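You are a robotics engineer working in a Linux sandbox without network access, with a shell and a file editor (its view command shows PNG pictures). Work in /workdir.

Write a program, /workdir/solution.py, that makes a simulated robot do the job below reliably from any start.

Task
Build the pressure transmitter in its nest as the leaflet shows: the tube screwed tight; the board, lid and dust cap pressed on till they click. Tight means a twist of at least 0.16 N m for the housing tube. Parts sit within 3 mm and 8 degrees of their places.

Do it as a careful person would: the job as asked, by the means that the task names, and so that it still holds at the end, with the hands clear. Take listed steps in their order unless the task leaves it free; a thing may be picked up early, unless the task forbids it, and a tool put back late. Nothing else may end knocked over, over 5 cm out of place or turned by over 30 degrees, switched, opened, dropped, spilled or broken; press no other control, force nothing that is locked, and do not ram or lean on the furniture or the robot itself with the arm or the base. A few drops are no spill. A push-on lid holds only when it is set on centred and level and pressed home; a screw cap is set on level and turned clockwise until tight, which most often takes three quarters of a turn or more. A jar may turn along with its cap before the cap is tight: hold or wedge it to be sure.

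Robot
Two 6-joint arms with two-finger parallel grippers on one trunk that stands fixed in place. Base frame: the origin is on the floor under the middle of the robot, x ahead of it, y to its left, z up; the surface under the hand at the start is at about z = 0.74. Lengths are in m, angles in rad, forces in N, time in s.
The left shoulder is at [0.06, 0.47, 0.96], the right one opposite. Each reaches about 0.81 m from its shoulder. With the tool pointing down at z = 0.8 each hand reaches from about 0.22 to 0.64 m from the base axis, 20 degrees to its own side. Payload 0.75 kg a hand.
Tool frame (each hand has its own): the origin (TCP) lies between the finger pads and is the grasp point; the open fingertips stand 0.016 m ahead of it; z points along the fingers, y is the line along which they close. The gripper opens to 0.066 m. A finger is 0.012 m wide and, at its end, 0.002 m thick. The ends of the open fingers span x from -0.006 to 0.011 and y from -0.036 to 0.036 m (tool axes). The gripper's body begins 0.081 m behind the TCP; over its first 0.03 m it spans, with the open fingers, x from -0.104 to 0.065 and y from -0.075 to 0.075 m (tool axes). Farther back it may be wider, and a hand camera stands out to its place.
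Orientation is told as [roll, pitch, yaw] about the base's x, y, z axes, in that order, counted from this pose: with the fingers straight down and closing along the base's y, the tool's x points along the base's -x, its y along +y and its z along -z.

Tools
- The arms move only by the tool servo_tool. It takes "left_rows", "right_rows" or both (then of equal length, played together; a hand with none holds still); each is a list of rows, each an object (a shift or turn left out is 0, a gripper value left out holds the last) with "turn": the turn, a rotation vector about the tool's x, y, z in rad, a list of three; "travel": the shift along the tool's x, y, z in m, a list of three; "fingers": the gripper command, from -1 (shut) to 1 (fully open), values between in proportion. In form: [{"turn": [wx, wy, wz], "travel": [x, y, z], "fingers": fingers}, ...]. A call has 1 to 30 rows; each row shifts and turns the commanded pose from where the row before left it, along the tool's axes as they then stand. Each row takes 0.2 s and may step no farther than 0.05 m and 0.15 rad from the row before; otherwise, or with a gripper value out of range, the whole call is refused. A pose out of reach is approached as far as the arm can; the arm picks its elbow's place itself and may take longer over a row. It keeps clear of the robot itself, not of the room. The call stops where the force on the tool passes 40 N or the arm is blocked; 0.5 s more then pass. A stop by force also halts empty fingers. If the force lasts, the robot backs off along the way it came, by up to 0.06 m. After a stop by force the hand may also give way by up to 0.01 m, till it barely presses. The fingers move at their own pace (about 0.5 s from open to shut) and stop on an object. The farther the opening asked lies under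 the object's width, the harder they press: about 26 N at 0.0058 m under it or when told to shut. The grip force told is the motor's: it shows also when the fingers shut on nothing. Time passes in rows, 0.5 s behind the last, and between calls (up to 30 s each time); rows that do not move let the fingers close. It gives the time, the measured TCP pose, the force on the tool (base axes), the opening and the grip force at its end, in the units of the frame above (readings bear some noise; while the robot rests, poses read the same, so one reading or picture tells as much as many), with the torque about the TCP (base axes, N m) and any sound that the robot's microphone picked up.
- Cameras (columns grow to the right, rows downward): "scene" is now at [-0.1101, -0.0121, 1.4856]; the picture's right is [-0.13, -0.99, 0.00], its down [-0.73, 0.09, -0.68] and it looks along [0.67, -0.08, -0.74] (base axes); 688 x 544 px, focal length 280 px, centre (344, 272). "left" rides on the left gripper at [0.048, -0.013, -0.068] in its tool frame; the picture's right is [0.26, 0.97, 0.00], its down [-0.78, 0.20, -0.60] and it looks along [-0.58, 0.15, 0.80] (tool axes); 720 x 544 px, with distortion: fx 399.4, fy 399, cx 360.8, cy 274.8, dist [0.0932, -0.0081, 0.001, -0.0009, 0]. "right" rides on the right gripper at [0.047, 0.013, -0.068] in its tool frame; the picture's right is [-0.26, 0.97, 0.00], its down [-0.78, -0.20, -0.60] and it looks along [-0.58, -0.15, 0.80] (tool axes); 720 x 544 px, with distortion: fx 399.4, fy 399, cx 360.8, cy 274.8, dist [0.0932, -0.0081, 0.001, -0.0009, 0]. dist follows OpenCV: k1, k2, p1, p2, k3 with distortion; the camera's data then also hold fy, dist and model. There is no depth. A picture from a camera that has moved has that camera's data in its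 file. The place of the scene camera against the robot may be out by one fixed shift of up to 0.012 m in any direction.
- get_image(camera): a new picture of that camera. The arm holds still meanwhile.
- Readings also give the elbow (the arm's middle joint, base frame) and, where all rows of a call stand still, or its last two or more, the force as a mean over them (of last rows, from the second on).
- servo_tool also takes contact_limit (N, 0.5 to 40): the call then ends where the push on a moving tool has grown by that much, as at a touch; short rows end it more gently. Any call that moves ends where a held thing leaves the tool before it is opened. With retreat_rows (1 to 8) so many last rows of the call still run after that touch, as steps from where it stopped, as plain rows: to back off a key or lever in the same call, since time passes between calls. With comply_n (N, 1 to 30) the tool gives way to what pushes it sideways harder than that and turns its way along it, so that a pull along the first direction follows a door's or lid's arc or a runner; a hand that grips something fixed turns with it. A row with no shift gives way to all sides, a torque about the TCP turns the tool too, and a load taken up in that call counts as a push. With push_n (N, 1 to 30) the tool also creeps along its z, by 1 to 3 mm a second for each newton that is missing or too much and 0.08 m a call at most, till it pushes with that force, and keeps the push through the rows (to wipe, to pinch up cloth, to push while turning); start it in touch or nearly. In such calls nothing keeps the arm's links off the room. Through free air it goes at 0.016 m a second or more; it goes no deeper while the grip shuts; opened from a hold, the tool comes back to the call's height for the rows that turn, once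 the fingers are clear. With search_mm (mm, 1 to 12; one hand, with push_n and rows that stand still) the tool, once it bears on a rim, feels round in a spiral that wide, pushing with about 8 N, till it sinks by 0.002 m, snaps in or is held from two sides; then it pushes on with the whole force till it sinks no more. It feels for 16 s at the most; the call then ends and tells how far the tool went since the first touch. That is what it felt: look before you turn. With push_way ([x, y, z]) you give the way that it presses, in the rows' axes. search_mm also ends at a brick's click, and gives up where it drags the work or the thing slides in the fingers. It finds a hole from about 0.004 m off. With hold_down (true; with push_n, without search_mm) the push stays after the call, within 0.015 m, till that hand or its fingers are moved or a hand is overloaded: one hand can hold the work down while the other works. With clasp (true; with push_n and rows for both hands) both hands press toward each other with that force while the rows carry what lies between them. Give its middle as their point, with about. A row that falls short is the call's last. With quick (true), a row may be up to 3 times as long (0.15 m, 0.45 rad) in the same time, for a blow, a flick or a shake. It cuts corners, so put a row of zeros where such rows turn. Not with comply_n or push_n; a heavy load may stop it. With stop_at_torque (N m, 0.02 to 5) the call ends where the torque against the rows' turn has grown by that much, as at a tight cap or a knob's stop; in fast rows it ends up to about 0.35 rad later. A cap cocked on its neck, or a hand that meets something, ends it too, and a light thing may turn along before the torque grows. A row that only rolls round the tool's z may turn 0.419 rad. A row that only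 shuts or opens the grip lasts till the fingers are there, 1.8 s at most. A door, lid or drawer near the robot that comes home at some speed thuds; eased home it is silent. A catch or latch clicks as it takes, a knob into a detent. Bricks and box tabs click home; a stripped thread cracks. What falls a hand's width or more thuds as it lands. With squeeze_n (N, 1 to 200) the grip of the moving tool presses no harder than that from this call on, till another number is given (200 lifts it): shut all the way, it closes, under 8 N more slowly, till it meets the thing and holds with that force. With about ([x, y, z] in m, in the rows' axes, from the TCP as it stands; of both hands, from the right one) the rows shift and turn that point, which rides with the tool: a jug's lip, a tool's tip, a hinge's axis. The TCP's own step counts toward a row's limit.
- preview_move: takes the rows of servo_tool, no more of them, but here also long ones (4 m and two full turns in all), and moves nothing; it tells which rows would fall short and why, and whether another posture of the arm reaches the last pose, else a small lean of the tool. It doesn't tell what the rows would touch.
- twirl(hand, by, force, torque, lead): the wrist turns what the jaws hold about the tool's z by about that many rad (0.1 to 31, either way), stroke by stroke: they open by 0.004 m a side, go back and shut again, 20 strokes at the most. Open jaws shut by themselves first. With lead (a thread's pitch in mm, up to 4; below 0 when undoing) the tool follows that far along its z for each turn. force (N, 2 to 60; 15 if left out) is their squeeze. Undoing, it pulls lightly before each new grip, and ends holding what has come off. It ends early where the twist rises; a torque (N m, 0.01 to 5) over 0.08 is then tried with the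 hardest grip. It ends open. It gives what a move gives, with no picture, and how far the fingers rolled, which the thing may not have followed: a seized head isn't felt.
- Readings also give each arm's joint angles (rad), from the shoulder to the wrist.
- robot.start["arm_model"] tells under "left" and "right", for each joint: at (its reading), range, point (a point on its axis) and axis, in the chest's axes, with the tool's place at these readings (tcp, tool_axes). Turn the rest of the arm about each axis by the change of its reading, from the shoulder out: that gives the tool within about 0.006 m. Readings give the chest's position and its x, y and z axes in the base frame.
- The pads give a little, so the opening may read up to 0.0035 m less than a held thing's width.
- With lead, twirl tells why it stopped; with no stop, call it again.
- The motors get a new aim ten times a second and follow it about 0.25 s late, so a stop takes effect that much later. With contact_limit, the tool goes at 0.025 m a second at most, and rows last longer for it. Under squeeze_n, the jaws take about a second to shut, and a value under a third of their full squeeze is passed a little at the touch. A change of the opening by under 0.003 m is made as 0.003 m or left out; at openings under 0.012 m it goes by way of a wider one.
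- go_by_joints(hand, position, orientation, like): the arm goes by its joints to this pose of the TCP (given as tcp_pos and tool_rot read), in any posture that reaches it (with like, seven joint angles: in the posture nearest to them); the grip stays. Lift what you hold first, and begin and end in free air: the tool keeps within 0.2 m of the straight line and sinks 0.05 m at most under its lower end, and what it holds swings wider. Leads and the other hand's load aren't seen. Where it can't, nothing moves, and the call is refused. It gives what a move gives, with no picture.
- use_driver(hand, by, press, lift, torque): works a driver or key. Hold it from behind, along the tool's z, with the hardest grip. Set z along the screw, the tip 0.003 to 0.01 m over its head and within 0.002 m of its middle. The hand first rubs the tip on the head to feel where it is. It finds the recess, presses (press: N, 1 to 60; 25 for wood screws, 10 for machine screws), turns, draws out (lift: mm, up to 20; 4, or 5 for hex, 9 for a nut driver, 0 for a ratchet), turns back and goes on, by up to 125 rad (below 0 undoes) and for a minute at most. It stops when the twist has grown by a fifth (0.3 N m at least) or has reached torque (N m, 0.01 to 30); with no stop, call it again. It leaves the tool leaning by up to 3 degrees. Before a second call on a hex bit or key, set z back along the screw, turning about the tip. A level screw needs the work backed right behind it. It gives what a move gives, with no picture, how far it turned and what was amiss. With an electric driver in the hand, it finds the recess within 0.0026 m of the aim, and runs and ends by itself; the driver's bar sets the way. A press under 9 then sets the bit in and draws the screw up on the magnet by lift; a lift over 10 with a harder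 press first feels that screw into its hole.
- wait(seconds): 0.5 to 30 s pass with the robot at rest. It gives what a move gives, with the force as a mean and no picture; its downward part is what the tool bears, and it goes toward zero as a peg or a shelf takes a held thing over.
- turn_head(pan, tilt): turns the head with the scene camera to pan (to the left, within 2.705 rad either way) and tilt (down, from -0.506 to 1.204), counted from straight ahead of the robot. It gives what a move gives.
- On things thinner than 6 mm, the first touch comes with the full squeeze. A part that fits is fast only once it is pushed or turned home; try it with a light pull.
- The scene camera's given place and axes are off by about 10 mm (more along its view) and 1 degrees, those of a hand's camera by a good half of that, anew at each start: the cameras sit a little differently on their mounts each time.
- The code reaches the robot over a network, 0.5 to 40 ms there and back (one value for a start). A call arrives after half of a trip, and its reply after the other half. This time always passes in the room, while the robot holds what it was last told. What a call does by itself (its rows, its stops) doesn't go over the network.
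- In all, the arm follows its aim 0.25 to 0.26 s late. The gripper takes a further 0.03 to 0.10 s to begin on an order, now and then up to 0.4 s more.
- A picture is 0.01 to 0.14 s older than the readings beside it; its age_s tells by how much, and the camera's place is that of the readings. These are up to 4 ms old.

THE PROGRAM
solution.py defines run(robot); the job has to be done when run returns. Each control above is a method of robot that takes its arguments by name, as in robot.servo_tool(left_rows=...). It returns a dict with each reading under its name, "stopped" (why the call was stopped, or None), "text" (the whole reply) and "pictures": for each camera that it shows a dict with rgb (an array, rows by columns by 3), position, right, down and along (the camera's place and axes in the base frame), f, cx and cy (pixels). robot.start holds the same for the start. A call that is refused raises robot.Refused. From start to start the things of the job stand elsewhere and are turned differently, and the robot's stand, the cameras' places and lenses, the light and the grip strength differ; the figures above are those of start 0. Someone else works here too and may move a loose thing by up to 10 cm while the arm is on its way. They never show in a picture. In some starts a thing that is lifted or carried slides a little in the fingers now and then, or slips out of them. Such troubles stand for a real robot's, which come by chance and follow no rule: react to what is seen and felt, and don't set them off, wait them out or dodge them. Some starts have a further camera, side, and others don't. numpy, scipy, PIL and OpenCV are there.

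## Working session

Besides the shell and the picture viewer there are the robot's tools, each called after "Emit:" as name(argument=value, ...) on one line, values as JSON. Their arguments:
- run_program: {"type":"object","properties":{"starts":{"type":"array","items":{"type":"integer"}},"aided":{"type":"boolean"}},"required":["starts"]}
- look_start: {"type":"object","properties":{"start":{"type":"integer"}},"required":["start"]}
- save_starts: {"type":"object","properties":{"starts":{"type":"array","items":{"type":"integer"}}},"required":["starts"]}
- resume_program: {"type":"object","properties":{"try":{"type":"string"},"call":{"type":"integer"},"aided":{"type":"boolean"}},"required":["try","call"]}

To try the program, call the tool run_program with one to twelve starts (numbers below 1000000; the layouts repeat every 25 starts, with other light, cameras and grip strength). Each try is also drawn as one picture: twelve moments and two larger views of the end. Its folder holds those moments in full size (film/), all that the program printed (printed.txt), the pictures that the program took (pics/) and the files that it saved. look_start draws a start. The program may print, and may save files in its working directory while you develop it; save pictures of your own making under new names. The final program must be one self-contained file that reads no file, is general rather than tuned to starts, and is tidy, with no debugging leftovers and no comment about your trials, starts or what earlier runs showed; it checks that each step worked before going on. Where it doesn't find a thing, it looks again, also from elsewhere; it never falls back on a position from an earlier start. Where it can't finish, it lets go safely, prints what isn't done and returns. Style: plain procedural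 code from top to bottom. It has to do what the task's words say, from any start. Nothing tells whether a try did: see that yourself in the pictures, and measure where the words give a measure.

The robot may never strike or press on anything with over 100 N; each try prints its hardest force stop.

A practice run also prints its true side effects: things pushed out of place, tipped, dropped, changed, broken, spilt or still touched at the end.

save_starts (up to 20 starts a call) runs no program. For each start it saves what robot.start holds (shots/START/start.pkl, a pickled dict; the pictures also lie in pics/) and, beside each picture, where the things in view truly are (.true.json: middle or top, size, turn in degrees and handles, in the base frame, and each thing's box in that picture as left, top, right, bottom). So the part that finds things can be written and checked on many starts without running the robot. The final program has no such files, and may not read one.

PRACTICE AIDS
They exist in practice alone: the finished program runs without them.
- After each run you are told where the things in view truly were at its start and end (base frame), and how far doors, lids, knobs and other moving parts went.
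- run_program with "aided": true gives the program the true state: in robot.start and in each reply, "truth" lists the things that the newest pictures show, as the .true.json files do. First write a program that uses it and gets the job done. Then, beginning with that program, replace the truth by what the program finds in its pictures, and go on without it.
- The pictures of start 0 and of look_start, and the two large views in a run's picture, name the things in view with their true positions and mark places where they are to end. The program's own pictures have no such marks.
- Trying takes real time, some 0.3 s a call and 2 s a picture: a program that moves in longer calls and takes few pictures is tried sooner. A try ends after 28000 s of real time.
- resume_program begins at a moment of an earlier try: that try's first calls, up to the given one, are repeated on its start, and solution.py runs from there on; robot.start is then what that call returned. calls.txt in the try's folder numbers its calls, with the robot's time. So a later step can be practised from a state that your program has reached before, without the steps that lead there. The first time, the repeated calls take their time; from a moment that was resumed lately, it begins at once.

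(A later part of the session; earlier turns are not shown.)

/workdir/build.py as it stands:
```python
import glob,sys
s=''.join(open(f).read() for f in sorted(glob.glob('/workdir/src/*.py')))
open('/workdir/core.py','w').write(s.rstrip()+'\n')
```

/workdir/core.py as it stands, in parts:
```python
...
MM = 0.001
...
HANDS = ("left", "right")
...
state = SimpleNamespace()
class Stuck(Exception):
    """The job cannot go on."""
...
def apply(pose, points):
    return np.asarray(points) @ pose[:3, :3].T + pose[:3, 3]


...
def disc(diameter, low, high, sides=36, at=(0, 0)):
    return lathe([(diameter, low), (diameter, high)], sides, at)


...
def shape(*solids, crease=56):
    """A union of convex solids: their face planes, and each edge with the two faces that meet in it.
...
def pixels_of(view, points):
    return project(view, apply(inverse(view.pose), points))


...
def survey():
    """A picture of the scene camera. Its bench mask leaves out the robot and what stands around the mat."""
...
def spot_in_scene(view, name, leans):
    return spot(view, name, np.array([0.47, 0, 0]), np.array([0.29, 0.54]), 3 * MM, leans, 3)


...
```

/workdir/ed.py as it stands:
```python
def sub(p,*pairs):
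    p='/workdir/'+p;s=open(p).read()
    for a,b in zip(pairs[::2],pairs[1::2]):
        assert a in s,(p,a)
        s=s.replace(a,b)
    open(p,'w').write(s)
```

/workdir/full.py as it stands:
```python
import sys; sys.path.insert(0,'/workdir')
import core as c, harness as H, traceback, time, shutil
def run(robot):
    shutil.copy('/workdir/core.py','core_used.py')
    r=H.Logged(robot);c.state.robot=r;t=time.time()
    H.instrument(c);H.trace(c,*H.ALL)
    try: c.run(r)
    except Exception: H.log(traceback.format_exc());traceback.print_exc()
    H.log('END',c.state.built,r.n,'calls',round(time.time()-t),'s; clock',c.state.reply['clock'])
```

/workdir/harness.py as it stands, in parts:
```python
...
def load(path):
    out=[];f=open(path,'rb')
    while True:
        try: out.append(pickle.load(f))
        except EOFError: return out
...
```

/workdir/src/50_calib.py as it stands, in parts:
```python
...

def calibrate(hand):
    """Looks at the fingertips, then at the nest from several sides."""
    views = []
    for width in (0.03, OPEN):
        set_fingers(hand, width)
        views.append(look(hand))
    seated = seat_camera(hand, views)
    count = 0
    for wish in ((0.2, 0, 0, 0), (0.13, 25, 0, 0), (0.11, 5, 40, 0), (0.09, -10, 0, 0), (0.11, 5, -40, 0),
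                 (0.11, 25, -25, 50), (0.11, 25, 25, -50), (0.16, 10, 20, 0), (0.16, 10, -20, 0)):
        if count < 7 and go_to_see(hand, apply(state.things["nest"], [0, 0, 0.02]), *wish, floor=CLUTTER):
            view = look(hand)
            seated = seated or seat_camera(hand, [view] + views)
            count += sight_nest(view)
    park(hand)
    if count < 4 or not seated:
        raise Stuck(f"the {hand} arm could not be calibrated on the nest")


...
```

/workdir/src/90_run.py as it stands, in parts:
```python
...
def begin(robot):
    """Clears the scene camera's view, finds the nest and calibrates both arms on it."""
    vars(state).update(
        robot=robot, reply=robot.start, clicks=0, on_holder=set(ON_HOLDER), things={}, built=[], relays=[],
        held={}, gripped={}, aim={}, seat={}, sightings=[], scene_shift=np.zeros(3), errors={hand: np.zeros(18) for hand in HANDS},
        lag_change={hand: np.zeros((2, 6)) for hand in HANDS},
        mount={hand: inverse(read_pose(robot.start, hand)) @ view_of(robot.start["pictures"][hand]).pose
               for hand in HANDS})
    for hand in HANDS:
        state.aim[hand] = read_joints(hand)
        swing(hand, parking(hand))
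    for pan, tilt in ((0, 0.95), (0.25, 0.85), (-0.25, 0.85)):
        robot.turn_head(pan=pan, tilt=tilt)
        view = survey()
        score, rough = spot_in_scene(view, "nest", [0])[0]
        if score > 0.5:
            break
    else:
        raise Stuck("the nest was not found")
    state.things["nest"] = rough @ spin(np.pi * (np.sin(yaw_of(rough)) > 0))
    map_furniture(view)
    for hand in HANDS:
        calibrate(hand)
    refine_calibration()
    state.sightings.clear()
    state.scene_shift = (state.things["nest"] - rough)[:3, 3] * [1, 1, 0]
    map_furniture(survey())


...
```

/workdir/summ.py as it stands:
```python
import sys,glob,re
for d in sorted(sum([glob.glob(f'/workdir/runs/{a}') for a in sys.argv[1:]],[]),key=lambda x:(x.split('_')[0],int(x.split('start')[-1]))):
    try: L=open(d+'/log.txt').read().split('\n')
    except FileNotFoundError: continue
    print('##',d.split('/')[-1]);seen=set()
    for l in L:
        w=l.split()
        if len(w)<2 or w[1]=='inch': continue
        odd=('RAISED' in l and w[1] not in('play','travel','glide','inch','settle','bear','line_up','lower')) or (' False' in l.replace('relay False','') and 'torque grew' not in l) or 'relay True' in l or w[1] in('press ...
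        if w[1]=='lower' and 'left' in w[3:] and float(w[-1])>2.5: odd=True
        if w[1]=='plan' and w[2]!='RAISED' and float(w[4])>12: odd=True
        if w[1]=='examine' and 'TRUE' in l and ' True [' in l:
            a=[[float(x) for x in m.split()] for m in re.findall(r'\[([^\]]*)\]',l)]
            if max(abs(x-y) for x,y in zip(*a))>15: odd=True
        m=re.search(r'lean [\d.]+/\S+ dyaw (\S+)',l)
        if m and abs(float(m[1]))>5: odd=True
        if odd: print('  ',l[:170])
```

View /workdir/v/a.png

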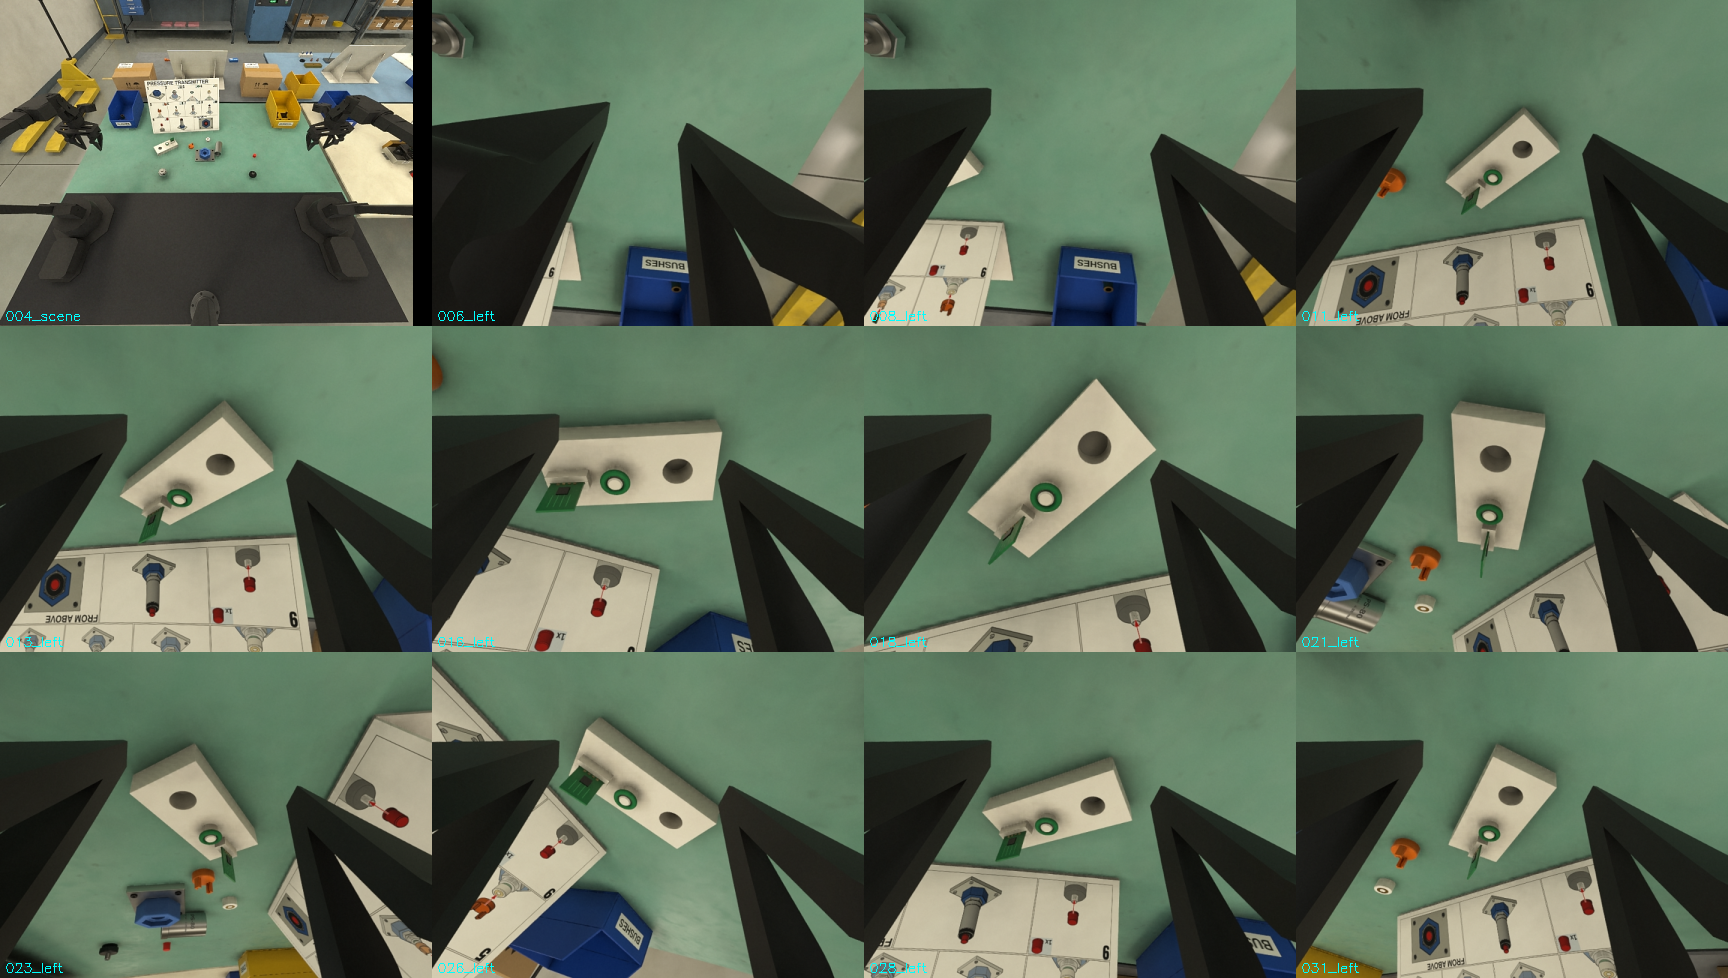

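```bash
cd /workdir && cat > t20.py <<'E'
import core as c, numpy as np, json, glob, cv2, sys, os
from types import SimpleNamespace as NS
from multiprocessing import Pool
def pic(p):
    d=json.load(open(p[:-4]+'.json'));d['rgb']=cv2.imread(p)[...,::-1].copy();return d
def one(p):
    d=pic(p)
    c.state.things={};c.state.scene_shift=np.zeros(3);c.state.robot=NS(get_image=lambda camera:{'pictures':{'scene':d}})
    v=c.survey();out=[]
    for s,pose in c.spot_in_scene(v,'nest',[0]):
        if all(np.linalg.norm(pose[:3,3]-q[:3,3])>0.04 for _,q in out): out.append((s,pose))
    t=''
    for s,q in out[:3]:
        px=c.pixels_of(v,c.apply(q,c.disc(40,25,25,12)*c.MM)).round().astype(int)
        t+=f' | {s:.2f} {q[:2,3].round(2)} blue {v.masks["blue"][px[:,1],px[:,0]].mean():.2f}'
    return p.split('/')[1]+t
if __name__=='__main__':
    fs=sorted(glob.glob('runs/0[34]*/pics/004_scene.png'))
    with Pool(6) as P:
        for r in P.map(one,fs): print(r)
E
nproc; cat runs/042_start71/pics/004_scene.json | head -c 600; echo; python3 t20.py
```

```text
2
{"position": [-0.1184, 0.0001, 1.4745], "right": [0.0011, -1.0, 0.0], "down": [-0.8124, -0.0009, -0.5831], "along": [0.5831, 0.0006, -0.8124], "f": 276.3, "cx": 344.0, "cy": 272.0, "age_s": 0.029}
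031_start0 | 0.81 [0.47 0.01] blue 1.00 | 0.65 [0.52 0.26] blue 0.00
031_start1 | 0.84 [ 0.44 -0.01] blue 1.00 | 0.65 [0.43 0.15] blue 0.00
032_start10 | 0.88 [0.52 0.09] blue 1.00 | 0.69 [0.48 0.3 ] blue 0.00
032_start11 | 0.78 [0.46 0.04] blue 1.00 | 0.59 [0.35 0.12] blue 0.00
032_start12 | 0.84 [ 0.45 -0.06] blue 1.00 | 0.64 [0.31 0.13] blue 0.00
032_start13 | 0.82 [ 0.47 -0.  ] blue 1.00 | 0.55 [0.52 0.22] blue 0.00 | 0.53 [0.54 0.26] blue 0.00
032_start2 | 0.86 [0.52 0.11] blue 1.00 | 0.67 [0.52 0.29] blue 0.00 | 0.47 [0.51 0.25] blue 0.00
032_start3 | 0.84 [ 0.46 -0.08] blue 1.00 | 0.58 [0.36 0.11] blue 0.00 | 0.41 [0.34 0.07] blue 0.00
032_start4 | 0.73 [0.55 0.05] blue 1.00 | 0.56 [0.56 0.26] blue 0.00 | 0.55 [0.53 0.29] blue 0.00
032_start5 | 0.85 [0.46 0.06] blue 1.00 | 0.61 [0.38 0.21] blue 0.00 | 0.43 [0.37 0.17] blue 0.00
032_start6 | 0.78 [0.43 0.03] blue 1.00 | 0.64 [0.47 0.23] blue 0.00
032_start7 | 0.88 [ 0.53 -0.01] blue 1.00 | 0.58 [0.45 0.15] blue 0.00 | 0.52 [ 0.66 -0.05] blue 0.00
032_start8 | 0.89 [0.47 0.01] blue 1.00 | 0.70 [0.4  0.22] blue 0.00
032_start9 | 0.76 [0.5  0.21] blue 1.00 | 0.67 [0.55 0.39] blue 0.00
033_start14 | 0.88 [0.51 0.05] blue 1.00 | 0.62 [0.38 0.22] blue 0.00 | 0.43 [0.38 0.17] blue 0.00
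033_start2 | 0.85 [0.52 0.11] blue 1.00 | 0.67 [0.52 0.29] blue 0.00
033_start20 | 0.81 [ 0.5  -0.01] blue 1.00 | 0.66 [0.57 0.22] blue 0.00
033_start4 | 0.72 [0.55 0.05] blue 1.00 | 0.55 [0.56 0.26] blue 0.00 | 0.54 [0.53 0.29] blue 0.00
033_start7 | 0.88 [ 0.53 -0.01] blue 1.00 | 0.58 [0.45 0.15] blue 0.00 | 0.52 [ 0.66 -0.05] blue 0.00
033_start8 | 0.89 [0.48 0.01] blue 1.00 | 0.70 [0.4  0.22] blue 0.00
037_start25 | 0.85 [ 0.46 -0.01] blue 1.00 | 0.65 [0.51 0.23] blue 0.00
037_start26 | 0.77 [0.45 0.  ] blue 1.00 | 0.61 [0.44 0.16] blue 0.00 | 0.42 [0.44 0.12] blue 0.00
037_start27 | 0.84 [0.52 0.1 ] blue 1.00 | 0.64 [0.52 0.29] blue 0.00
037_start28 | 0.84 [ 0.44 -0.1 ] blue 1.00 | 0.58 [0.33 0.09] blue 0.00 | 0.42 [0.32 0.05] blue 0.00
037_start29 | 0.77 [0.55 0.06] blue 1.00 | 0.59 [0.56 0.26] blue 0.00 | 0.54 [0.54 0.31] blue 0.00
037_start30 | 0.85 [0.46 0.06] blue 1.00 | 0.59 [0.38 0.2 ] blue 0.00 | 0.40 [0.37 0.16] blue 0.00
037_start31 | 0.78 [0.44 0.04] blue 1.00 | 0.63 [0.47 0.25] blue 0.00
038_start32 | 0.85 [ 0.51 -0.02] blue 1.00 | 0.59 [0.46 0.16] blue 0.00 | 0.53 [ 0.65 -0.06] blue 0.00
038_start33 | 0.82 [0.46 0.  ] blue 1.00 | 0.66 [0.39 0.2 ] blue 0.00
038_start34 | 0.75 [0.5  0.18] blue 1.00 | 0.68 [0.56 0.36] blue 0.00
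038_start36 | 0.84 [0.46 0.05] blue 1.00 | 0.62 [0.35 0.14] blue 0.00
038_start37 | 0.86 [ 0.48 -0.05] blue 1.00 | 0.67 [0.34 0.16] blue 0.00
038_start38 | 0.79 [0.46 0.01] blue 1.00 | 0.58 [0.51 0.24] blue 0.00 | 0.52 [0.52 0.28] blue 0.00
038_start39 | 0.82 [0.49 0.08] blue 1.00 | 0.59 [0.36 0.23] blue 0.00 | 0.43 [0.63 0.09] blue 0.00
038_start45 | 0.77 [0.49 0.  ] blue 1.00 | 0.63 [0.56 0.22] blue 0.00
039_start14 | 0.87 [0.51 0.05] blue 1.00 | 0.62 [0.38 0.22] blue 0.00 | 0.43 [0.66 0.09] blue 0.00
039_start2 | 0.85 [0.52 0.11] blue 1.00 | 0.67 [0.52 0.29] blue 0.00
039_start20 | 0.79 [ 0.51 -0.01] blue 1.00 | 0.64 [0.57 0.22] blue 0.00
039_start5 | 0.85 [0.46 0.06] blue 1.00 | 0.62 [0.38 0.21] blue 0.00 | 0.43 [0.37 0.17] blue 0.00
039_start6 | 0.77 [0.44 0.03] blue 1.00 | 0.63 [0.47 0.23] blue 0.00
039_start8 | 0.89 [0.47 0.01] blue 1.00 | 0.70 [0.4  0.22] blue 0.00
040_start10 | 0.86 [0.52 0.09] blue 1.00 | 0.69 [0.48 0.3 ] blue 0.00
040_start11 | 0.79 [0.46 0.04] blue 1.00 | 0.58 [0.35 0.12] blue 0.00
040_start13 | 0.79 [ 0.47 -0.  ] blue 1.00 | 0.56 [0.52 0.23] blue 0.00 | 0.51 [0.54 0.27] blue 0.00
040_start15 | 0.87 [0.44 0.02] blue 1.00 | 0.60 [0.36 0.24] blue 0.00 | 0.42 [0.37 0.2 ] blue 0.00
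040_start16 | 0.82 [ 0.43 -0.08] blue 1.00 | 0.63 [0.32 0.11] blue 0.00
040_start17 | 0.76 [ 0.45 -0.03] blue 1.00 | 0.60 [0.45 0.19] blue 0.00 | 0.53 [0.43 0.14] blue 0.00
041_start10 | 0.88 [0.52 0.09] blue 1.00 | 0.70 [0.48 0.3 ] blue 0.00
041_start11 | 0.79 [0.46 0.04] blue 1.00 | 0.58 [0.35 0.12] blue 0.00
041_start12 | 0.85 [ 0.45 -0.06] blue 1.00 | 0.64 [0.31 0.13] blue 0.00
041_start13 | 0.81 [0.47 0.  ] blue 1.00 | 0.56 [0.52 0.23] blue 0.00 | 0.50 [0.54 0.27] blue 0.00
041_start15 | 0.86 [0.44 0.02] blue 1.00 | 0.61 [0.36 0.24] blue 0.00 | 0.42 [0.35 0.2 ] blue 0.00
041_start9 | 0.77 [0.5  0.21] blue 1.00 | 0.68 [0.55 0.39] blue 0.00
042_start66 | 0.84 [ 0.46 -0.1 ] blue 1.00 | 0.65 [0.36 0.1 ] blue 0.00
042_start67 | 0.75 [ 0.43 -0.04] blue 1.00 | 0.54 [0.43 0.18] blue 0.00 | 0.50 [0.4  0.14] blue 0.00
042_start68 | 0.88 [ 0.46 -0.04] blue 1.00 | 0.68 [0.58 0.14] blue 0.00
042_start69 | 0.77 [ 0.5 -0.2] blue 1.00 | 0.67 [0.46 0.01] blue 0.00
042_start71 | 0.68 [0.52 0.24] blue 0.00 | 0.68 [0.46 0.01] blue 1.00
042_start72 | 0.90 [0.5  0.01] blue 1.00 | 0.69 [0.55 0.2 ] blue 0.00
```

```bash
cd /workdir && cat ed.py; python3 - <<'E'
from ed import sub
sub('src/50_calib.py','''def calibrate(hand):''','''def spot_nest():
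    """Turns the head till the scene camera shows the nest, known by its blue socket. Returns the view and the pose."""
    for pan, tilt in ((0, 0.95), (0.25, 0.85), (-0.25, 0.85)):
        state.robot.turn_head(pan=pan, tilt=tilt)
        view = survey()
        for score, pose in spot_in_scene(view, "nest", [0]):
            rim = pixels_of(view, apply(pose, disc(40, 25, 25, 12) * MM)).astype(np.float32)
            if score > 0.4 and cv2.remap(view.masks["blue"], rim[None], None, cv2.INTER_LINEAR).mean() > 0.6:
                return view, pose
    raise Stuck("the nest was not found")


def calibrate(hand):''')
sub('src/90_run.py','''    for pan, tilt in ((0, 0.95), (0.25, 0.85), (-0.25, 0.85)):
        robot.turn_head(pan=pan, tilt=tilt)
        view = survey()
        score, rough = spot_in_scene(view, "nest", [0])[0]
        if score > 0.5:
            break
    else:
        raise Stuck("the nest was not found")
''','''    view, rough = spot_nest()
''','''        held={}, gripped={}, aim={}, seat={}, sightings=[], scene_shift=np.zeros(3), errors={hand: np.zeros(18) for hand in HANDS},
        lag_change={hand: np.zeros((2, 6)) for hand in HANDS},
''','''        held={}, gripped={}, aim={}, seat={}, sightings=[], scene_shift=np.zeros(3),
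        errors={hand: np.zeros(18) for hand in HANDS}, lag_change={hand: np.zeros((2, 6)) for hand in HANDS},
''')
E
python3 build.py; ls runs/042_start69/pics/*.png | sed 's/.*\///' | tr '\n' ' '
```

```text
def sub(p,*pairs):
    p='/workdir/'+p;s=open(p).read()
    for a,b in zip(pairs[::2],pairs[1::2]):
        assert a in s,(p,a)
        s=s.replace(a,b)
    open(p,'w').write(s)
000_left.png 000_right.png 000_scene.png 004_scene.png 006_left.png 008_left.png 011_left.png 013_left.png 015_left.png 018_left.png 020_left.png 023_left.png 026_left.png 032_right.png 034_right.png 037_right.png 039_right.png 042_right.png 044_right.png 047_right.png 049_right.png 052_right.png 056_scene.png 057_scene.png 060_left.png 063_left.png 065_left.png 068_left.png 073_right.png 076_right.png 078_right.png 082_scene.png 086_right.png 088_right.png 104_right.png 105_left.png 113_right.png 114_left.png 141_left.png 142_right.png 149_scene.png 152_right.png 154_right.png 182_right.png 183_left.png 188_right.png 189_left.png 194_right.png 195_left.png 209_left.png 210_right.png 217_scene.png 220_left.png 222_left.png 256_right.png 259_scene.png 262_right.png 264_right.png 288_right.png 289_left.png 296_right.png 297_left.png 310_left.png 311_right.png 317_scene.png 320_left.png 322_left.png 360_right.png 363_scene.png 366_right.png 368_right.png 384_right.png 385_left.png 390_right.png 391_left.png 398_right.png 399_left.png 407_right.png 408_left.png 423_left.png 424_right.png 429_scene.png 432_right.png 434_right.png 458_right.png 459_left.png 469_right.png 470_left.png 506_right.png 507_left.png 509_right.png 510_left.png 517_right.png 518_left.png 551_right.png 552_left.png 554_right.png 555_left.png 559_right.png 560_left.png 569_right.png 570_left.png 615_right.png 616_left.png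 642_left.png 648_right.png 651_scene.png 
```

View /workdir/runs/042_start69/film.png

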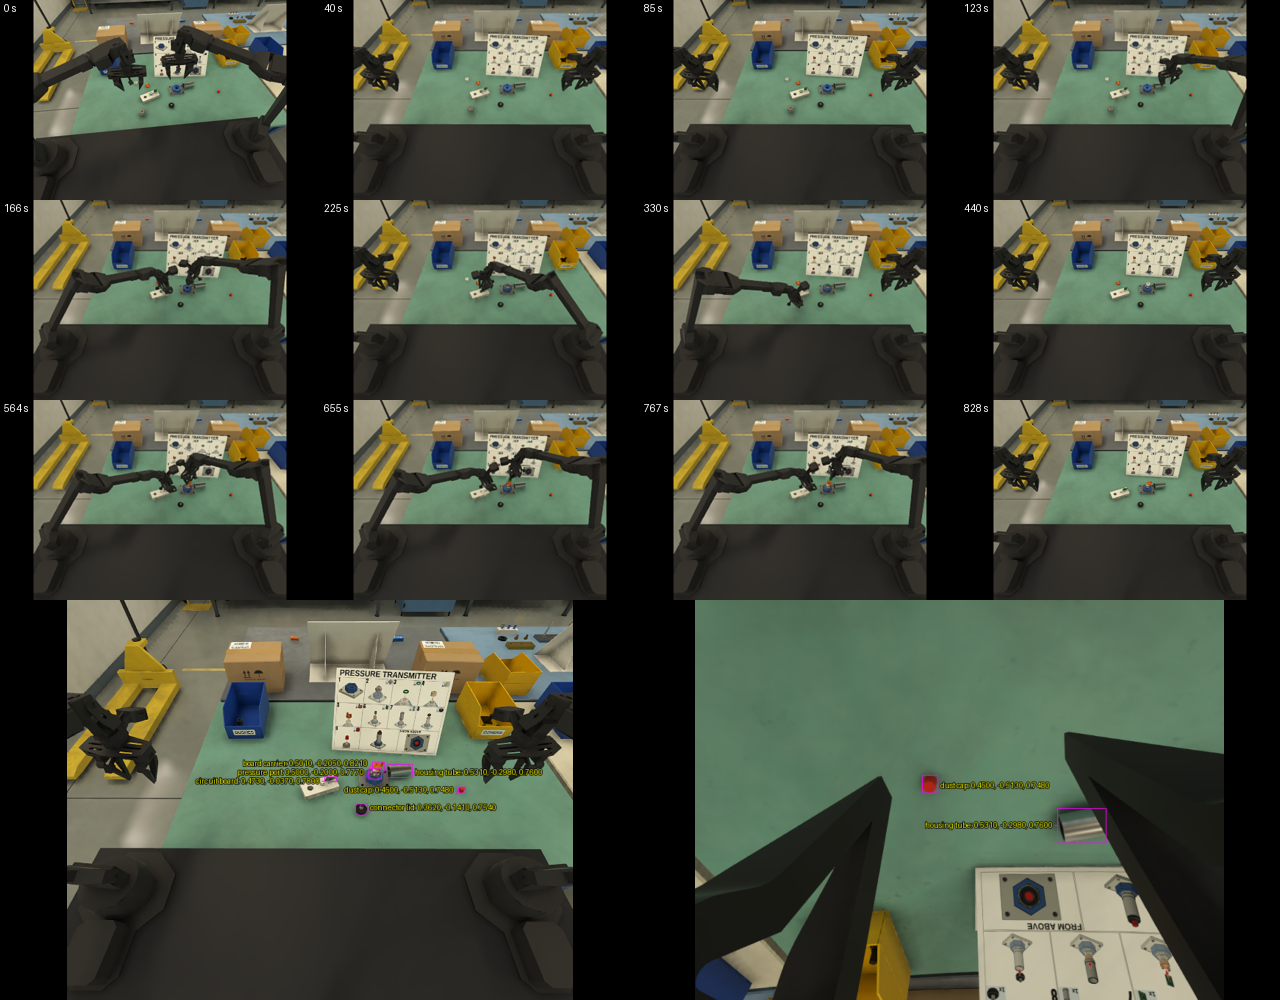

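```bash
cd /workdir && cat > crop2.py <<'E'
import sys,cv2,numpy as np
# crop2.py cols size scale dir names... -> v/a.png (centre crops, turned upright)
cols,size,sc=int(sys.argv[1]),int(sys.argv[2]),float(sys.argv[3]);ims=[]
for n in sys.argv[5:]:
    im=cv2.imread(f'{sys.argv[4]}/{n}.png');h,w=im.shape[:2];y=h//2-size//2-(20 if size<500 else 0);x=w//2-size//2
    im=cv2.resize(im[y:y+size,x:x+size][::-1,::-1],None,fx=sc,fy=sc,interpolation=cv2.INTER_CUBIC).copy()
    cv2.putText(im,n,(5,im.shape[0]-6),0,0.5,(255,255,0),1);ims.append(im)
while len(ims)%cols: ims.append(ims[0]*0)
cv2.imwrite('v/a.png',np.vstack([np.hstack(ims[i:i+cols]) for i in range(0,len(ims),cols)]))
E
python3 crop2.py 6 300 1.05 runs/042_start69/pics 423_left 424_right 458_right 459_left 469_right 470_left 506_right 507_left 509_right 510_left 517_right 518_left 551_right 552_left 554_right 555_left 559_right 560_left 569_right 570_left 615_right 616_left 642_left 648_right
```

```text
(no output)
```

View /workdir/v/a.png

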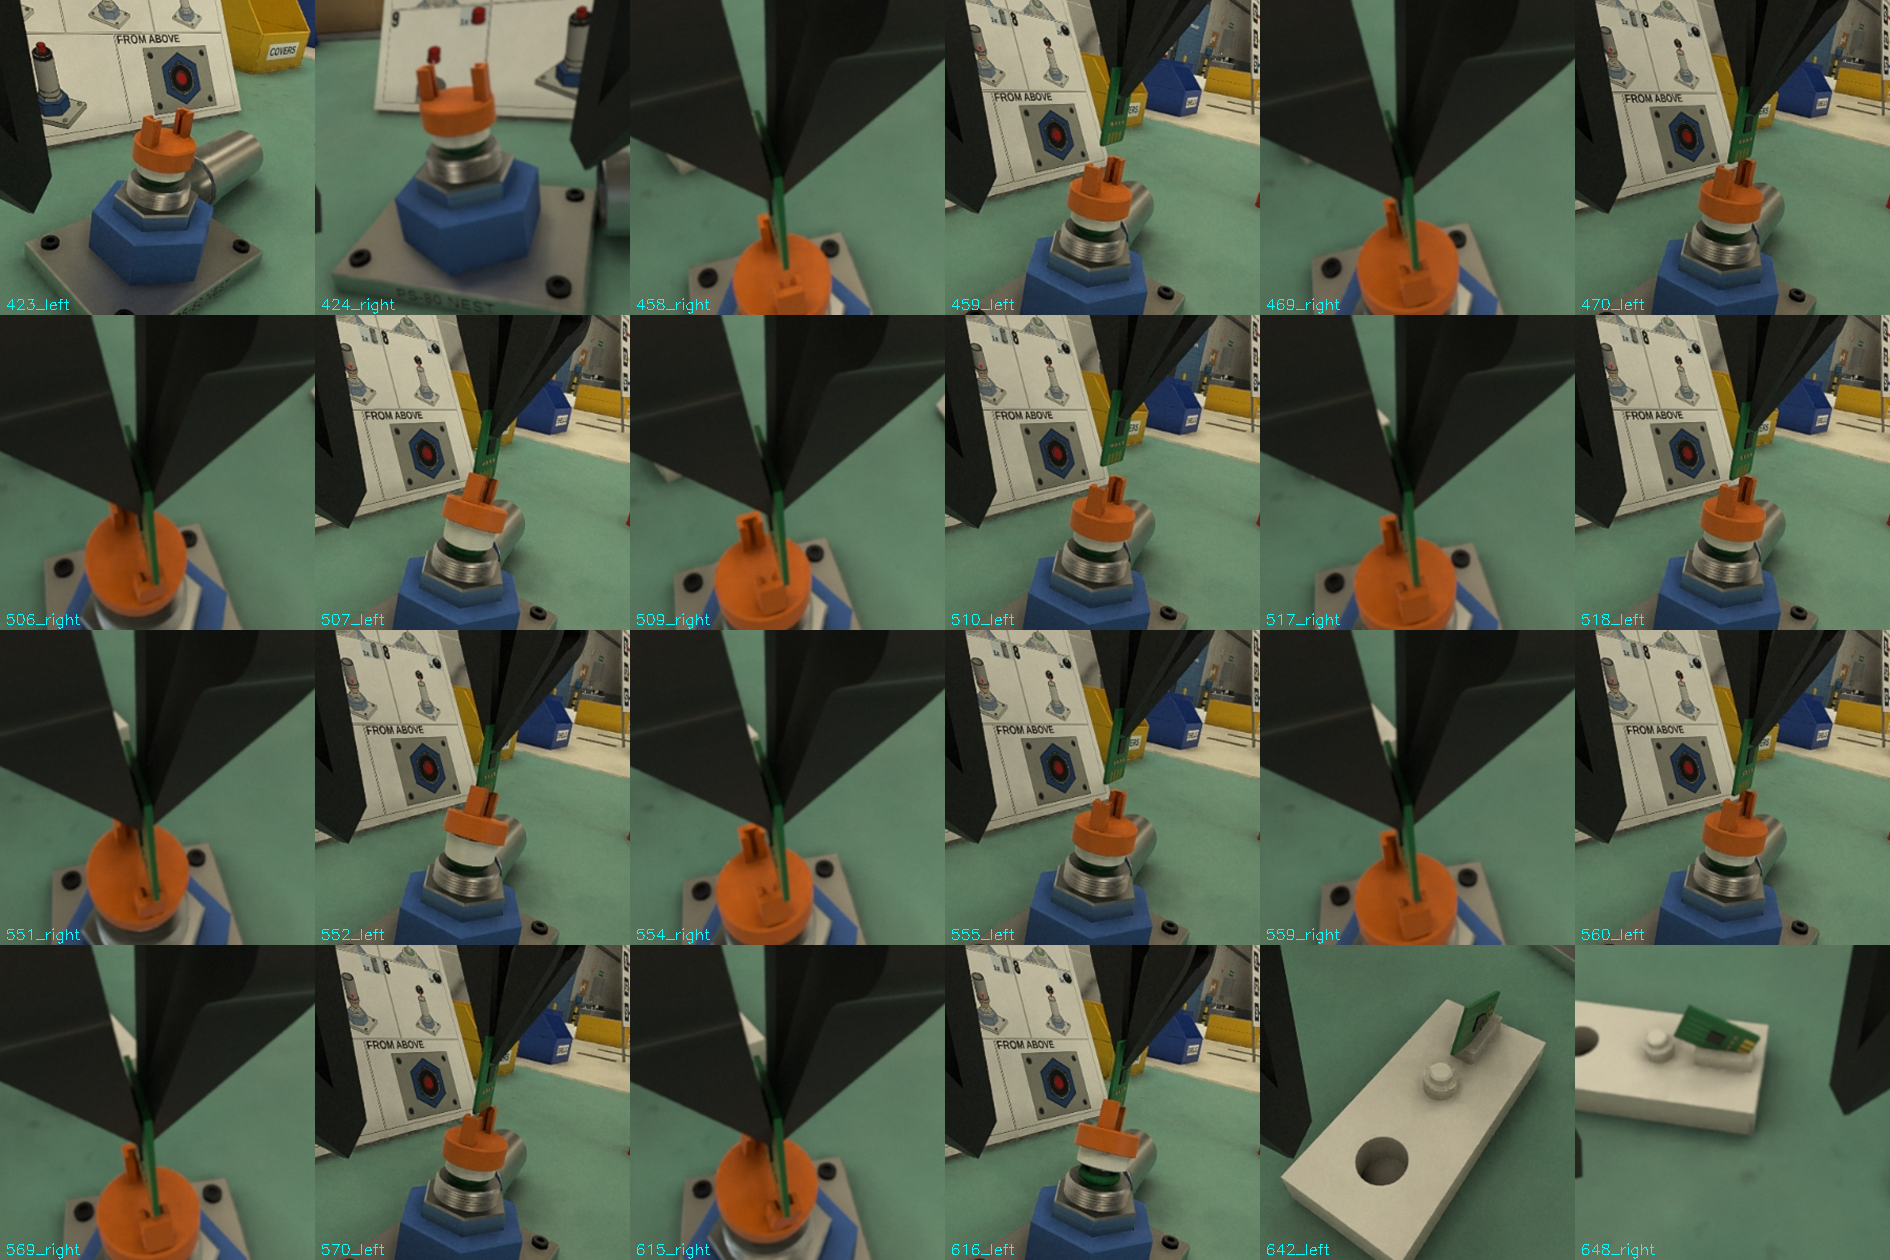

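```bash
cd /workdir && cp full.py solution.py && grep -n "tube" runs/041_start11/log.txt | head -40 | cut -c1-200
```

```text
7:62 examine   tube False [ 387.   -144.    760.45] lean 91 TRUE [ 368 -139  761] yaw 114.0 tilt 91
8:67 examine   tube True [ 363.59 -144.76  760.14] lean 91 TRUE [ 368 -139  761] yaw 114.0 tilt 91
9:67 find   tube True [ 363.59 -144.76  760.14] lean 91 TRUE [ 368 -139  761] yaw 114.0 tilt 91
16:tube     [ 0.37 -0.14  0.76] [-4.41 -5.76 -0.86] lean 90.6/91 dyaw 0.3
273:368 plan   tube cost 8.33 right relay False q [ 1.08  0.95  1.26 -0.57  1.47 -0.69] [ 1.02  0.83  1.27 -0.95  0.45  1.25] w40 skew 0.00
274:371 resight   tube False [ 363.59 -144.76  760.14] lean 91 TRUE [ 368 -139  761] yaw 114.0 tilt 91
277:375 examine   tube True [ 362.98 -145.    760.62] lean 91 TRUE [ 368 -139  761] yaw 114.0 tilt 91
278:375 fasten  False tube
279:378 plan   tube cost 8.33 right relay False q [ 1.09  0.94  1.27 -0.57  1.46 -0.69] [ 1.02  0.83  1.27 -0.95  0.45  1.25] w40 skew 0.00
280:381 resight   tube False [ 362.98 -145.    760.62] lean 91 TRUE [ 368 -139  761] yaw 114.0 tilt 91
283:385 examine   tube True [ 363.28 -144.7   760.33] lean 91 TRUE [ 368 -139  761] yaw 114.0 tilt 91
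284:385 fasten  False tube
285:388 plan   tube cost 8.34 right relay False q [ 1.09  0.95  1.26 -0.57  1.46 -0.69] [ 1.02  0.83  1.27 -0.95  0.45  1.25] w40 skew 0.00
286:391 resight   tube False [ 363.28 -144.7   760.33] lean 91 TRUE [ 368 -139  761] yaw 114.0 tilt 91
289:395 examine   tube True [ 363.53 -145.39  760.35] lean 90 TRUE [ 368 -139  761] yaw 114.0 tilt 91
290:395 fasten  False tube
291:398 plan   tube cost 8.32 right relay False q [ 1.08  0.94  1.27 -0.57  1.45 -0.7 ] [ 1.02  0.83  1.27 -0.95  0.45  1.25] w40 skew 0.00
292:401 resight   tube False [ 363.53 -145.39  760.35] lean 90 TRUE [ 368 -139  761] yaw 114.0 tilt 91
295:405 examine   tube True [ 362.95 -144.84  760.38] lean 91 TRUE [ 368 -139  761] yaw 114.0 tilt 91
296:405 fasten  False tube
297:408 plan   tube cost 8.33 right relay False q [ 1.08  0.95  1.26 -0.57  1.46 -0.69] [ 1.02  0.83  1.27 -0.95  0.45  1.25] w40 skew 0.00
298:411 resight   tube False [ 362.95 -144.84  760.38] lean 91 TRUE [ 368 -139  761] yaw 114.0 tilt 91
301:415 examine   tube True [ 363.31 -144.74  760.28] lean 91 TRUE [ 368 -139  761] yaw 114.0 tilt 91
302:415 fasten  False tube
303:418 plan   tube cost 8.34 right relay False q [ 1.08  0.95  1.26 -0.57  1.46 -0.69] [ 1.02  0.83  1.27 -0.95  0.45  1.25] w40 skew 0.00
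304:421 resight   tube True [ 378.15 -140.32  759.42] lean 91 TRUE [ 368 -139  761] yaw 114.0 tilt 91
305:423 resight   tube True [ 378.18 -140.28  759.4 ] lean 91 TRUE [ 368 -139  761] yaw 114.0 tilt 91
379:502 inspect  True tube rel [-0.3  0.1  4.5 -1.6  3.   0. ] sup 0.84 TRUE [450  50 830] yaw -151.0 tilt 0
426:578 screw_tube  True 
427:583 inspect  True tube rel [-0.  -0.2  0.3  0.   0.2  0. ] sup 0.82 TRUE [450  50 825] yaw -146.0 tilt 0
428:583 fasten  True tube
429:583 note_built   tube
430:== checkpoint tube after call 583
560:END ['port', 'gasket', 'cell', 'carrier', 'board', 'tube', 'lid', 'cap'] 755 calls 1147 s; clock 1147.2
```

Emit:
run_program(starts=[69,71,23,24,19,18], aided=true)

```text
start 69: the program ran to its end; ended at 1259 s after 840 calls; force stops 0; side effects: none; picture: runs/043_start69/film.png
truly, at the start (base frame, m): pressure port middle [0.316, 0.06, 0.766], turned -44.0 degrees; sealing gasket middle [0.462, -0.007, 0.772], turned -68.0 degrees; measuring cell middle [0.605, 0.105, 0.747], turned 4.0 degrees; board carrier middle [0.566, 0.015, 0.752], turned 113.0 degrees; circuit board middle [0.475, -0.04, 0.781], turned -68.0 degrees; housing tube middle [0.531, -0.298, 0.76], turned 5.0 degrees; connector lid middle [0.362, -0.141, 0.754], turned 60.0 degrees; dust cap middle [0.45, -0.513, 0.748], turned -92.0 degrees; parts holder middle [0.458, 0.002, 0.757], turned -68.0 degrees
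truly, at the end (base frame, m): pressure port middle [0.5, -0.2, 0.777], turned -32.0 degrees; housing tube middle [0.5, -0.2, 0.825], turned -68.0 degrees; connector lid middle [0.5, -0.2, 0.873], turned 45.0 degrees; dust cap middle [0.475, -0.609, 0.748], turned -92.0 degrees
Stopped: the cap was not found. Not done: cap.

start 71: the program ran to its end; ended at 1142 s after 780 calls; force stops 0; side effects: none; picture: runs/043_start71/film.png
truly, at the start (base frame, m): pressure port middle [0.321, 0.218, 0.766], turned -114.0 degrees; sealing gasket middle [0.517, 0.221, 0.772], turned -57.0 degrees; measuring cell middle [0.571, -0.019, 0.747], turned 156.0 degrees; board carrier middle [0.518, 0.082, 0.752], turned 136.0 degrees; circuit board middle [0.536, 0.191, 0.781], turned -57.0 degrees; housing tube middle [0.489, -0.079, 0.761], turned -8.0 degrees; connector lid middle [0.32, -0.253, 0.754], turned -174.0 degrees; dust cap middle [0.446, -0.285, 0.748], turned 28.0 degrees; parts holder middle [0.511, 0.229, 0.757], turned -57.0 degrees
truly, at the end (base frame, m): pressure port middle [0.45, 0.0, 0.777], turned -151.0 degrees; housing tube middle [0.45, 0.0, 0.825], turned 78.0 degrees; connector lid middle [0.45, 0.0, 0.873], turned 142.0 degrees; dust cap middle [0.45, 0.0, 0.883], turned 43.0 degrees; parts holder middle [0.513, 0.228, 0.757], turned -56.0 degrees

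start 23: the program ran to its end; ended at 1232 s after 861 calls; force stops 0; side effects: none; picture: runs/043_start23/film.png
truly, at the start (base frame, m): pressure port middle [0.427, 0.084, 0.766], turned -110.0 degrees; sealing gasket middle [0.428, 0.221, 0.772], turned -76.0 degrees; measuring cell middle [0.481, -0.117, 0.747], turned -12.0 degrees; board carrier middle [0.553, 0.345, 0.752], turned -37.0 degrees; circuit board middle [0.436, 0.187, 0.781], turned -76.0 degrees; housing tube middle [0.356, -0.079, 0.761], turned 151.0 degrees; connector lid middle [0.384, 0.011, 0.754], turned -158.0 degrees; dust cap middle [0.355, -0.177, 0.748], turned -141.0 degrees; parts holder middle [0.425, 0.23, 0.757], turned -76.0 degrees
truly, at the end (base frame, m): pressure port middle [0.45, 0.0, 0.777], turned 89.0 degrees; housing tube middle [0.45, 0.0, 0.825], turned -93.0 degrees; connector lid middle [0.45, 0.0, 0.873], turned -158.0 degrees; dust cap middle [0.45, 0.0, 0.883], turned -118.0 degrees; parts holder middle [0.426, 0.23, 0.757], turned -76.0 degrees

start 24: the program ran to its end; ended at 1050 s after 715 calls; force stops 0; side effects: none; picture: runs/043_start24/film.png
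truly, at the start (base frame, m): pressure port middle [0.338, 0.02, 0.766], turned 70.0 degrees; sealing gasket middle [0.413, 0.233, 0.772], turned -116.0 degrees; measuring cell middle [0.425, 0.025, 0.747], turned 106.0 degrees; board carrier middle [0.547, 0.095, 0.752], turned 176.0 degrees; circuit board middle [0.397, 0.201, 0.781], turned -116.0 degrees; housing tube middle [0.59, -0.232, 0.761], turned 90.0 degrees; connector lid middle [0.27, -0.152, 0.754], turned -37.0 degrees; dust cap middle [0.362, -0.077, 0.748], turned 152.0 degrees; parts holder middle [0.417, 0.241, 0.757], turned -116.0 degrees
truly, at the end (base frame, m): pressure port middle [0.45, 0.1, 0.777], turned 88.0 degrees; housing tube middle [0.45, 0.1, 0.825], turned -105.0 degrees; connector lid middle [0.45, 0.1, 0.873], turned -6.0 degrees; dust cap middle [0.45, 0.1, 0.883], turned 169.0 degrees; parts holder middle [0.418, 0.241, 0.757], turned -116.0 degrees

start 19: the program ran to its end; ended at 1190 s after 776 calls; force stops 0; side effects: none; picture: runs/043_start19/film.png
truly, at the start (base frame, m): pressure port middle [0.316, 0.06, 0.766], turned -44.0 degrees; sealing gasket middle [0.462, -0.007, 0.772], turned -68.0 degrees; measuring cell middle [0.605, 0.105, 0.747], turned 4.0 degrees; board carrier middle [0.566, 0.015, 0.752], turned 113.0 degrees; circuit board middle [0.475, -0.04, 0.781], turned -68.0 degrees; housing tube middle [0.531, -0.298, 0.76], turned 5.0 degrees; connector lid middle [0.362, -0.141, 0.754], turned 60.0 degrees; dust cap middle [0.45, -0.513, 0.748], turned -92.0 degrees; parts holder middle [0.458, 0.002, 0.757], turned -68.0 degrees; transmitter leaflet middle [0.739, -0.265, 0.873], turned -95.0 degrees
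truly, at the end (base frame, m): pressure port middle [0.5, -0.2, 0.777], turned -32.0 degrees; housing tube middle [0.5, -0.2, 0.825], turned -72.0 degrees; connector lid middle [0.5, -0.2, 0.873], turned 45.0 degrees; dust cap middle [0.5, -0.2, 0.883], turned -66.0 degrees

start 18: the program ran to its end; ended at 248 s after 117 calls; force stops 0; side effects: none; picture: runs/043_start18/film.png
truly, at the start (base frame, m): pressure port middle [0.358, 0.097, 0.766], turned -75.0 degrees; sealing gasket middle [0.575, 0.107, 0.772], turned -83.0 degrees; measuring cell middle [0.489, -0.234, 0.747], turned 164.0 degrees; board carrier middle [0.482, 0.163, 0.752], turned 139.0 degrees; circuit board middle [0.58, 0.072, 0.781], turned -83.0 degrees; housing tube middle [0.554, -0.027, 0.761], turned 24.0 degrees; connector lid middle [0.502, -0.167, 0.754], turned -40.0 degrees; dust cap middle [0.568, -0.111, 0.748], turned 100.0 degrees; parts holder middle [0.574, 0.117, 0.757], turned -83.0 degrees
truly, at the end (base frame, m): pressure port middle [0.321, 0.012, 0.761], turned -117.0 degrees; measuring cell middle [0.489, -0.234, 0.747], turned 164.0 degrees; board carrier middle [0.482, 0.163, 0.752], turned 139.0 degrees; circuit board middle [0.58, 0.072, 0.781], turned -83.0 degrees; housing tube middle [0.554, -0.027, 0.761], turned 24.0 degrees; connector lid middle [0.502, -0.167, 0.754], turned -40.0 degrees; dust cap middle [0.568, -0.111, 0.748], turned 100.0 degrees
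Stopped: the port was not found. Not done: port, gasket, cell, carrier, board, tube, lid, cap.
```

```bash
cd /workdir && cat runs/043_start18/log.txt | grep -v inch | cut -c1-190 | head -90
```

```text
52 examine   holder True [583.5  119.94 756.75] lean 0 TRUE [574 117 757] yaw -83.0 tilt 0
54 examine   carrier True [489.47 166.35 752.09] lean 0 TRUE [482 163 752] yaw 139.0 tilt 0
56 examine   port False [363.   102.   763.85] lean 143 TRUE [321  12 761] yaw -117.0 tilt 60
61 examine   port False TRUE [321  12 761] yaw -117.0 tilt 60
63 examine   port False TRUE [321  12 761] yaw -117.0 tilt 60
65 examine   port False TRUE [321  12 761] yaw -117.0 tilt 60
67 examine   port False TRUE [321  12 761] yaw -117.0 tilt 60
69 examine   port False TRUE [321  12 761] yaw -117.0 tilt 60
71 examine   port False TRUE [321  12 761] yaw -117.0 tilt 60
75 examine   port False TRUE [321  12 761] yaw -117.0 tilt 60
79 examine   port False TRUE [321  12 761] yaw -117.0 tilt 60
85 examine   port False TRUE [321  12 761] yaw -117.0 tilt 60
95 examine   port False TRUE [321  12 761] yaw -117.0 tilt 60
101 examine   port False TRUE [321  12 761] yaw -117.0 tilt 60
115 find  RAISED Stuck('the port was not found') 
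115 take_stock  RAISED Stuck('the port was not found') 
END [] 117 calls 291 s; clock 248.2
```

```bash
cd /workdir && python3 summ.py '043*' | cut -c1-200 | head -120
```

```text
## 043_start18
   56 examine   port False [363.   102.   763.85] lean 143 TRUE [321  12 761] yaw -117.0 tilt 60
   61 examine   port False TRUE [321  12 761] yaw -117.0 tilt 60
   63 examine   port False TRUE [321  12 761] yaw -117.0 tilt 60
   65 examine   port False TRUE [321  12 761] yaw -117.0 tilt 60
   67 examine   port False TRUE [321  12 761] yaw -117.0 tilt 60
   69 examine   port False TRUE [321  12 761] yaw -117.0 tilt 60
   71 examine   port False TRUE [321  12 761] yaw -117.0 tilt 60
   75 examine   port False TRUE [321  12 761] yaw -117.0 tilt 60
   79 examine   port False TRUE [321  12 761] yaw -117.0 tilt 60
   85 examine   port False TRUE [321  12 761] yaw -117.0 tilt 60
   95 examine   port False TRUE [321  12 761] yaw -117.0 tilt 60
   101 examine   port False TRUE [321  12 761] yaw -117.0 tilt 60
   115 find  RAISED Stuck('the port was not found') 
   115 take_stock  RAISED Stuck('the port was not found') 
   END [] 117 calls 291 s; clock 248.2
## 043_start19
   tube     [ 0.53 -0.3   0.76] [ 4.13  0.34 -0.39] lean 90.9/91 dyaw -85.0
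   194 plan   cell cost 3.51 left relay True q [-0.6   1.09  0.84  0.04  0.8  -0.09] [-0.99  0.74  1.54 -0.05  0.44  0.09] w26 skew 0.00
   231 fasten  False cell
   288 plan   carrier cost 5.62 left relay True q [-0.74  1.12  0.8   0.08  0.7  -0.16] [-1.02  0.76  1.56 -0.05  0.3   0.08] w32 skew 0.00
   315 lower left  8 calls left 2.9
   322 fasten  False carrier
   451 plan   tube cost 10.76 right relay True q [0.28 0.78 1.39 0.15 0.96 1.59] [ 0.65  0.52  1.91 -0.06  0.82 -0.36] w40 skew 0.00
   482 fasten  False tube
   557 travel right False 
   767 press_with_tips right  
   END ['port', 'gasket', 'cell', 'carrier', 'board', 'tube', 'lid', 'cap'] 776 calls 1456 s; clock 1189.6
## 043_start23
   port     [0.47 0.13 0.76] [ 0.02  1.43 -2.47] lean 143.6/143 dyaw 178.5
   65 plan   port cost 22.41 left relay True q [-0.84  0.94  1.13  0.44  1.17 -1.9 ] [-0.56  0.63  1.84 -0.55  1.01 -0.71] w47 skew 0.00
   106 fasten  False port
   109 plan   port cost 12.00 left relay True q [-1.16  0.61  2.02  1.    0.91 -2.47] [-0.87  0.98  1.23  0.13  1.77  0.14] w47 skew 0.00
   158 fasten  False port
   852 press_with_tips right  
   END ['port', 'gasket', 'cell', 'carrier', 'board', 'tube', 'lid', 'cap'] 861 calls 1532 s; clock 1232.0
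## 043_start24
   367 plan   tube cost 10.21 right relay True q [ 0.37  1.06  0.83  0.19  1.19 -1.27] [ 0.65  0.5   1.97  0.16  0.5  -0.53] w40 skew 0.00
   418 fasten  False tube
   706 press_with_tips left  
   END ['port', 'gasket', 'cell', 'carrier', 'board', 'tube', 'lid', 'cap'] 715 calls 1313 s; clock 1049.7
## 043_start69
   tube     [ 0.53 -0.3   0.76] [ 2.89 -0.94 -0.13] lean 90.7/91 dyaw -85.5
   200 plan   cell cost 3.43 left relay True q [-0.6   1.09  0.84  0.04  0.8  -0.09] [-1.01  0.76  1.5  -0.04  0.46  0.07] w26 skew 0.00
   249 fasten  False cell
   308 plan   carrier cost 5.56 left relay True q [-0.74  1.12  0.8   0.08  0.7  -0.15] [-1.02  0.76  1.56 -0.05  0.3   0.08] w32 skew 0.00
   346 fasten  False carrier
   514 plan   tube cost 10.77 right relay True q [0.28 0.77 1.4  0.14 0.95 1.6 ] [ 0.65  0.52  1.91 -0.06  0.82 -0.36] w40 skew 0.00
   566 fasten  False tube
   797 resight   cap False [ 452.83 -513.87  748.24] lean 0 TRUE [ 475 -609  748] yaw -92.0 tilt 0
   797 pick right RAISED Lost() w54.1
   801 examine   cap False TRUE [ 475 -609  748] yaw -92.0 tilt 0
   838 find  RAISED Stuck('the cap was not found') 
   END ['port', 'gasket', 'cell', 'carrier', 'board', 'tube', 'lid'] 840 calls 1458 s; clock 1259.2
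## 043_start71
   245 resight   carrier False [512.53  85.78 752.38] lean 0 TRUE [583 146 752] yaw 136.0 tilt 0
   245 pick left RAISED Lost() w65.9
   249 examine   carrier False TRUE [583 146 752] yaw 136.0 tilt 0
   254 find   carrier True [575.99 150.14 752.42] lean 0 TRUE [583 146 752] yaw 136.0 tilt 0
   254 fasten  False carrier
   390 plan   tube cost 13.86 right relay True q [ 0.76  1.05  0.84 -0.08  1.19  0.93] [ 1.08  0.84  1.26 -0.    0.95  0.04] w40 skew 0.00
   431 fasten  False tube
   771 press_with_tips right  
   END ['port', 'gasket', 'cell', 'carrier', 'board', 'tube', 'lid', 'cap'] 780 calls 1403 s; clock 1142.5
```

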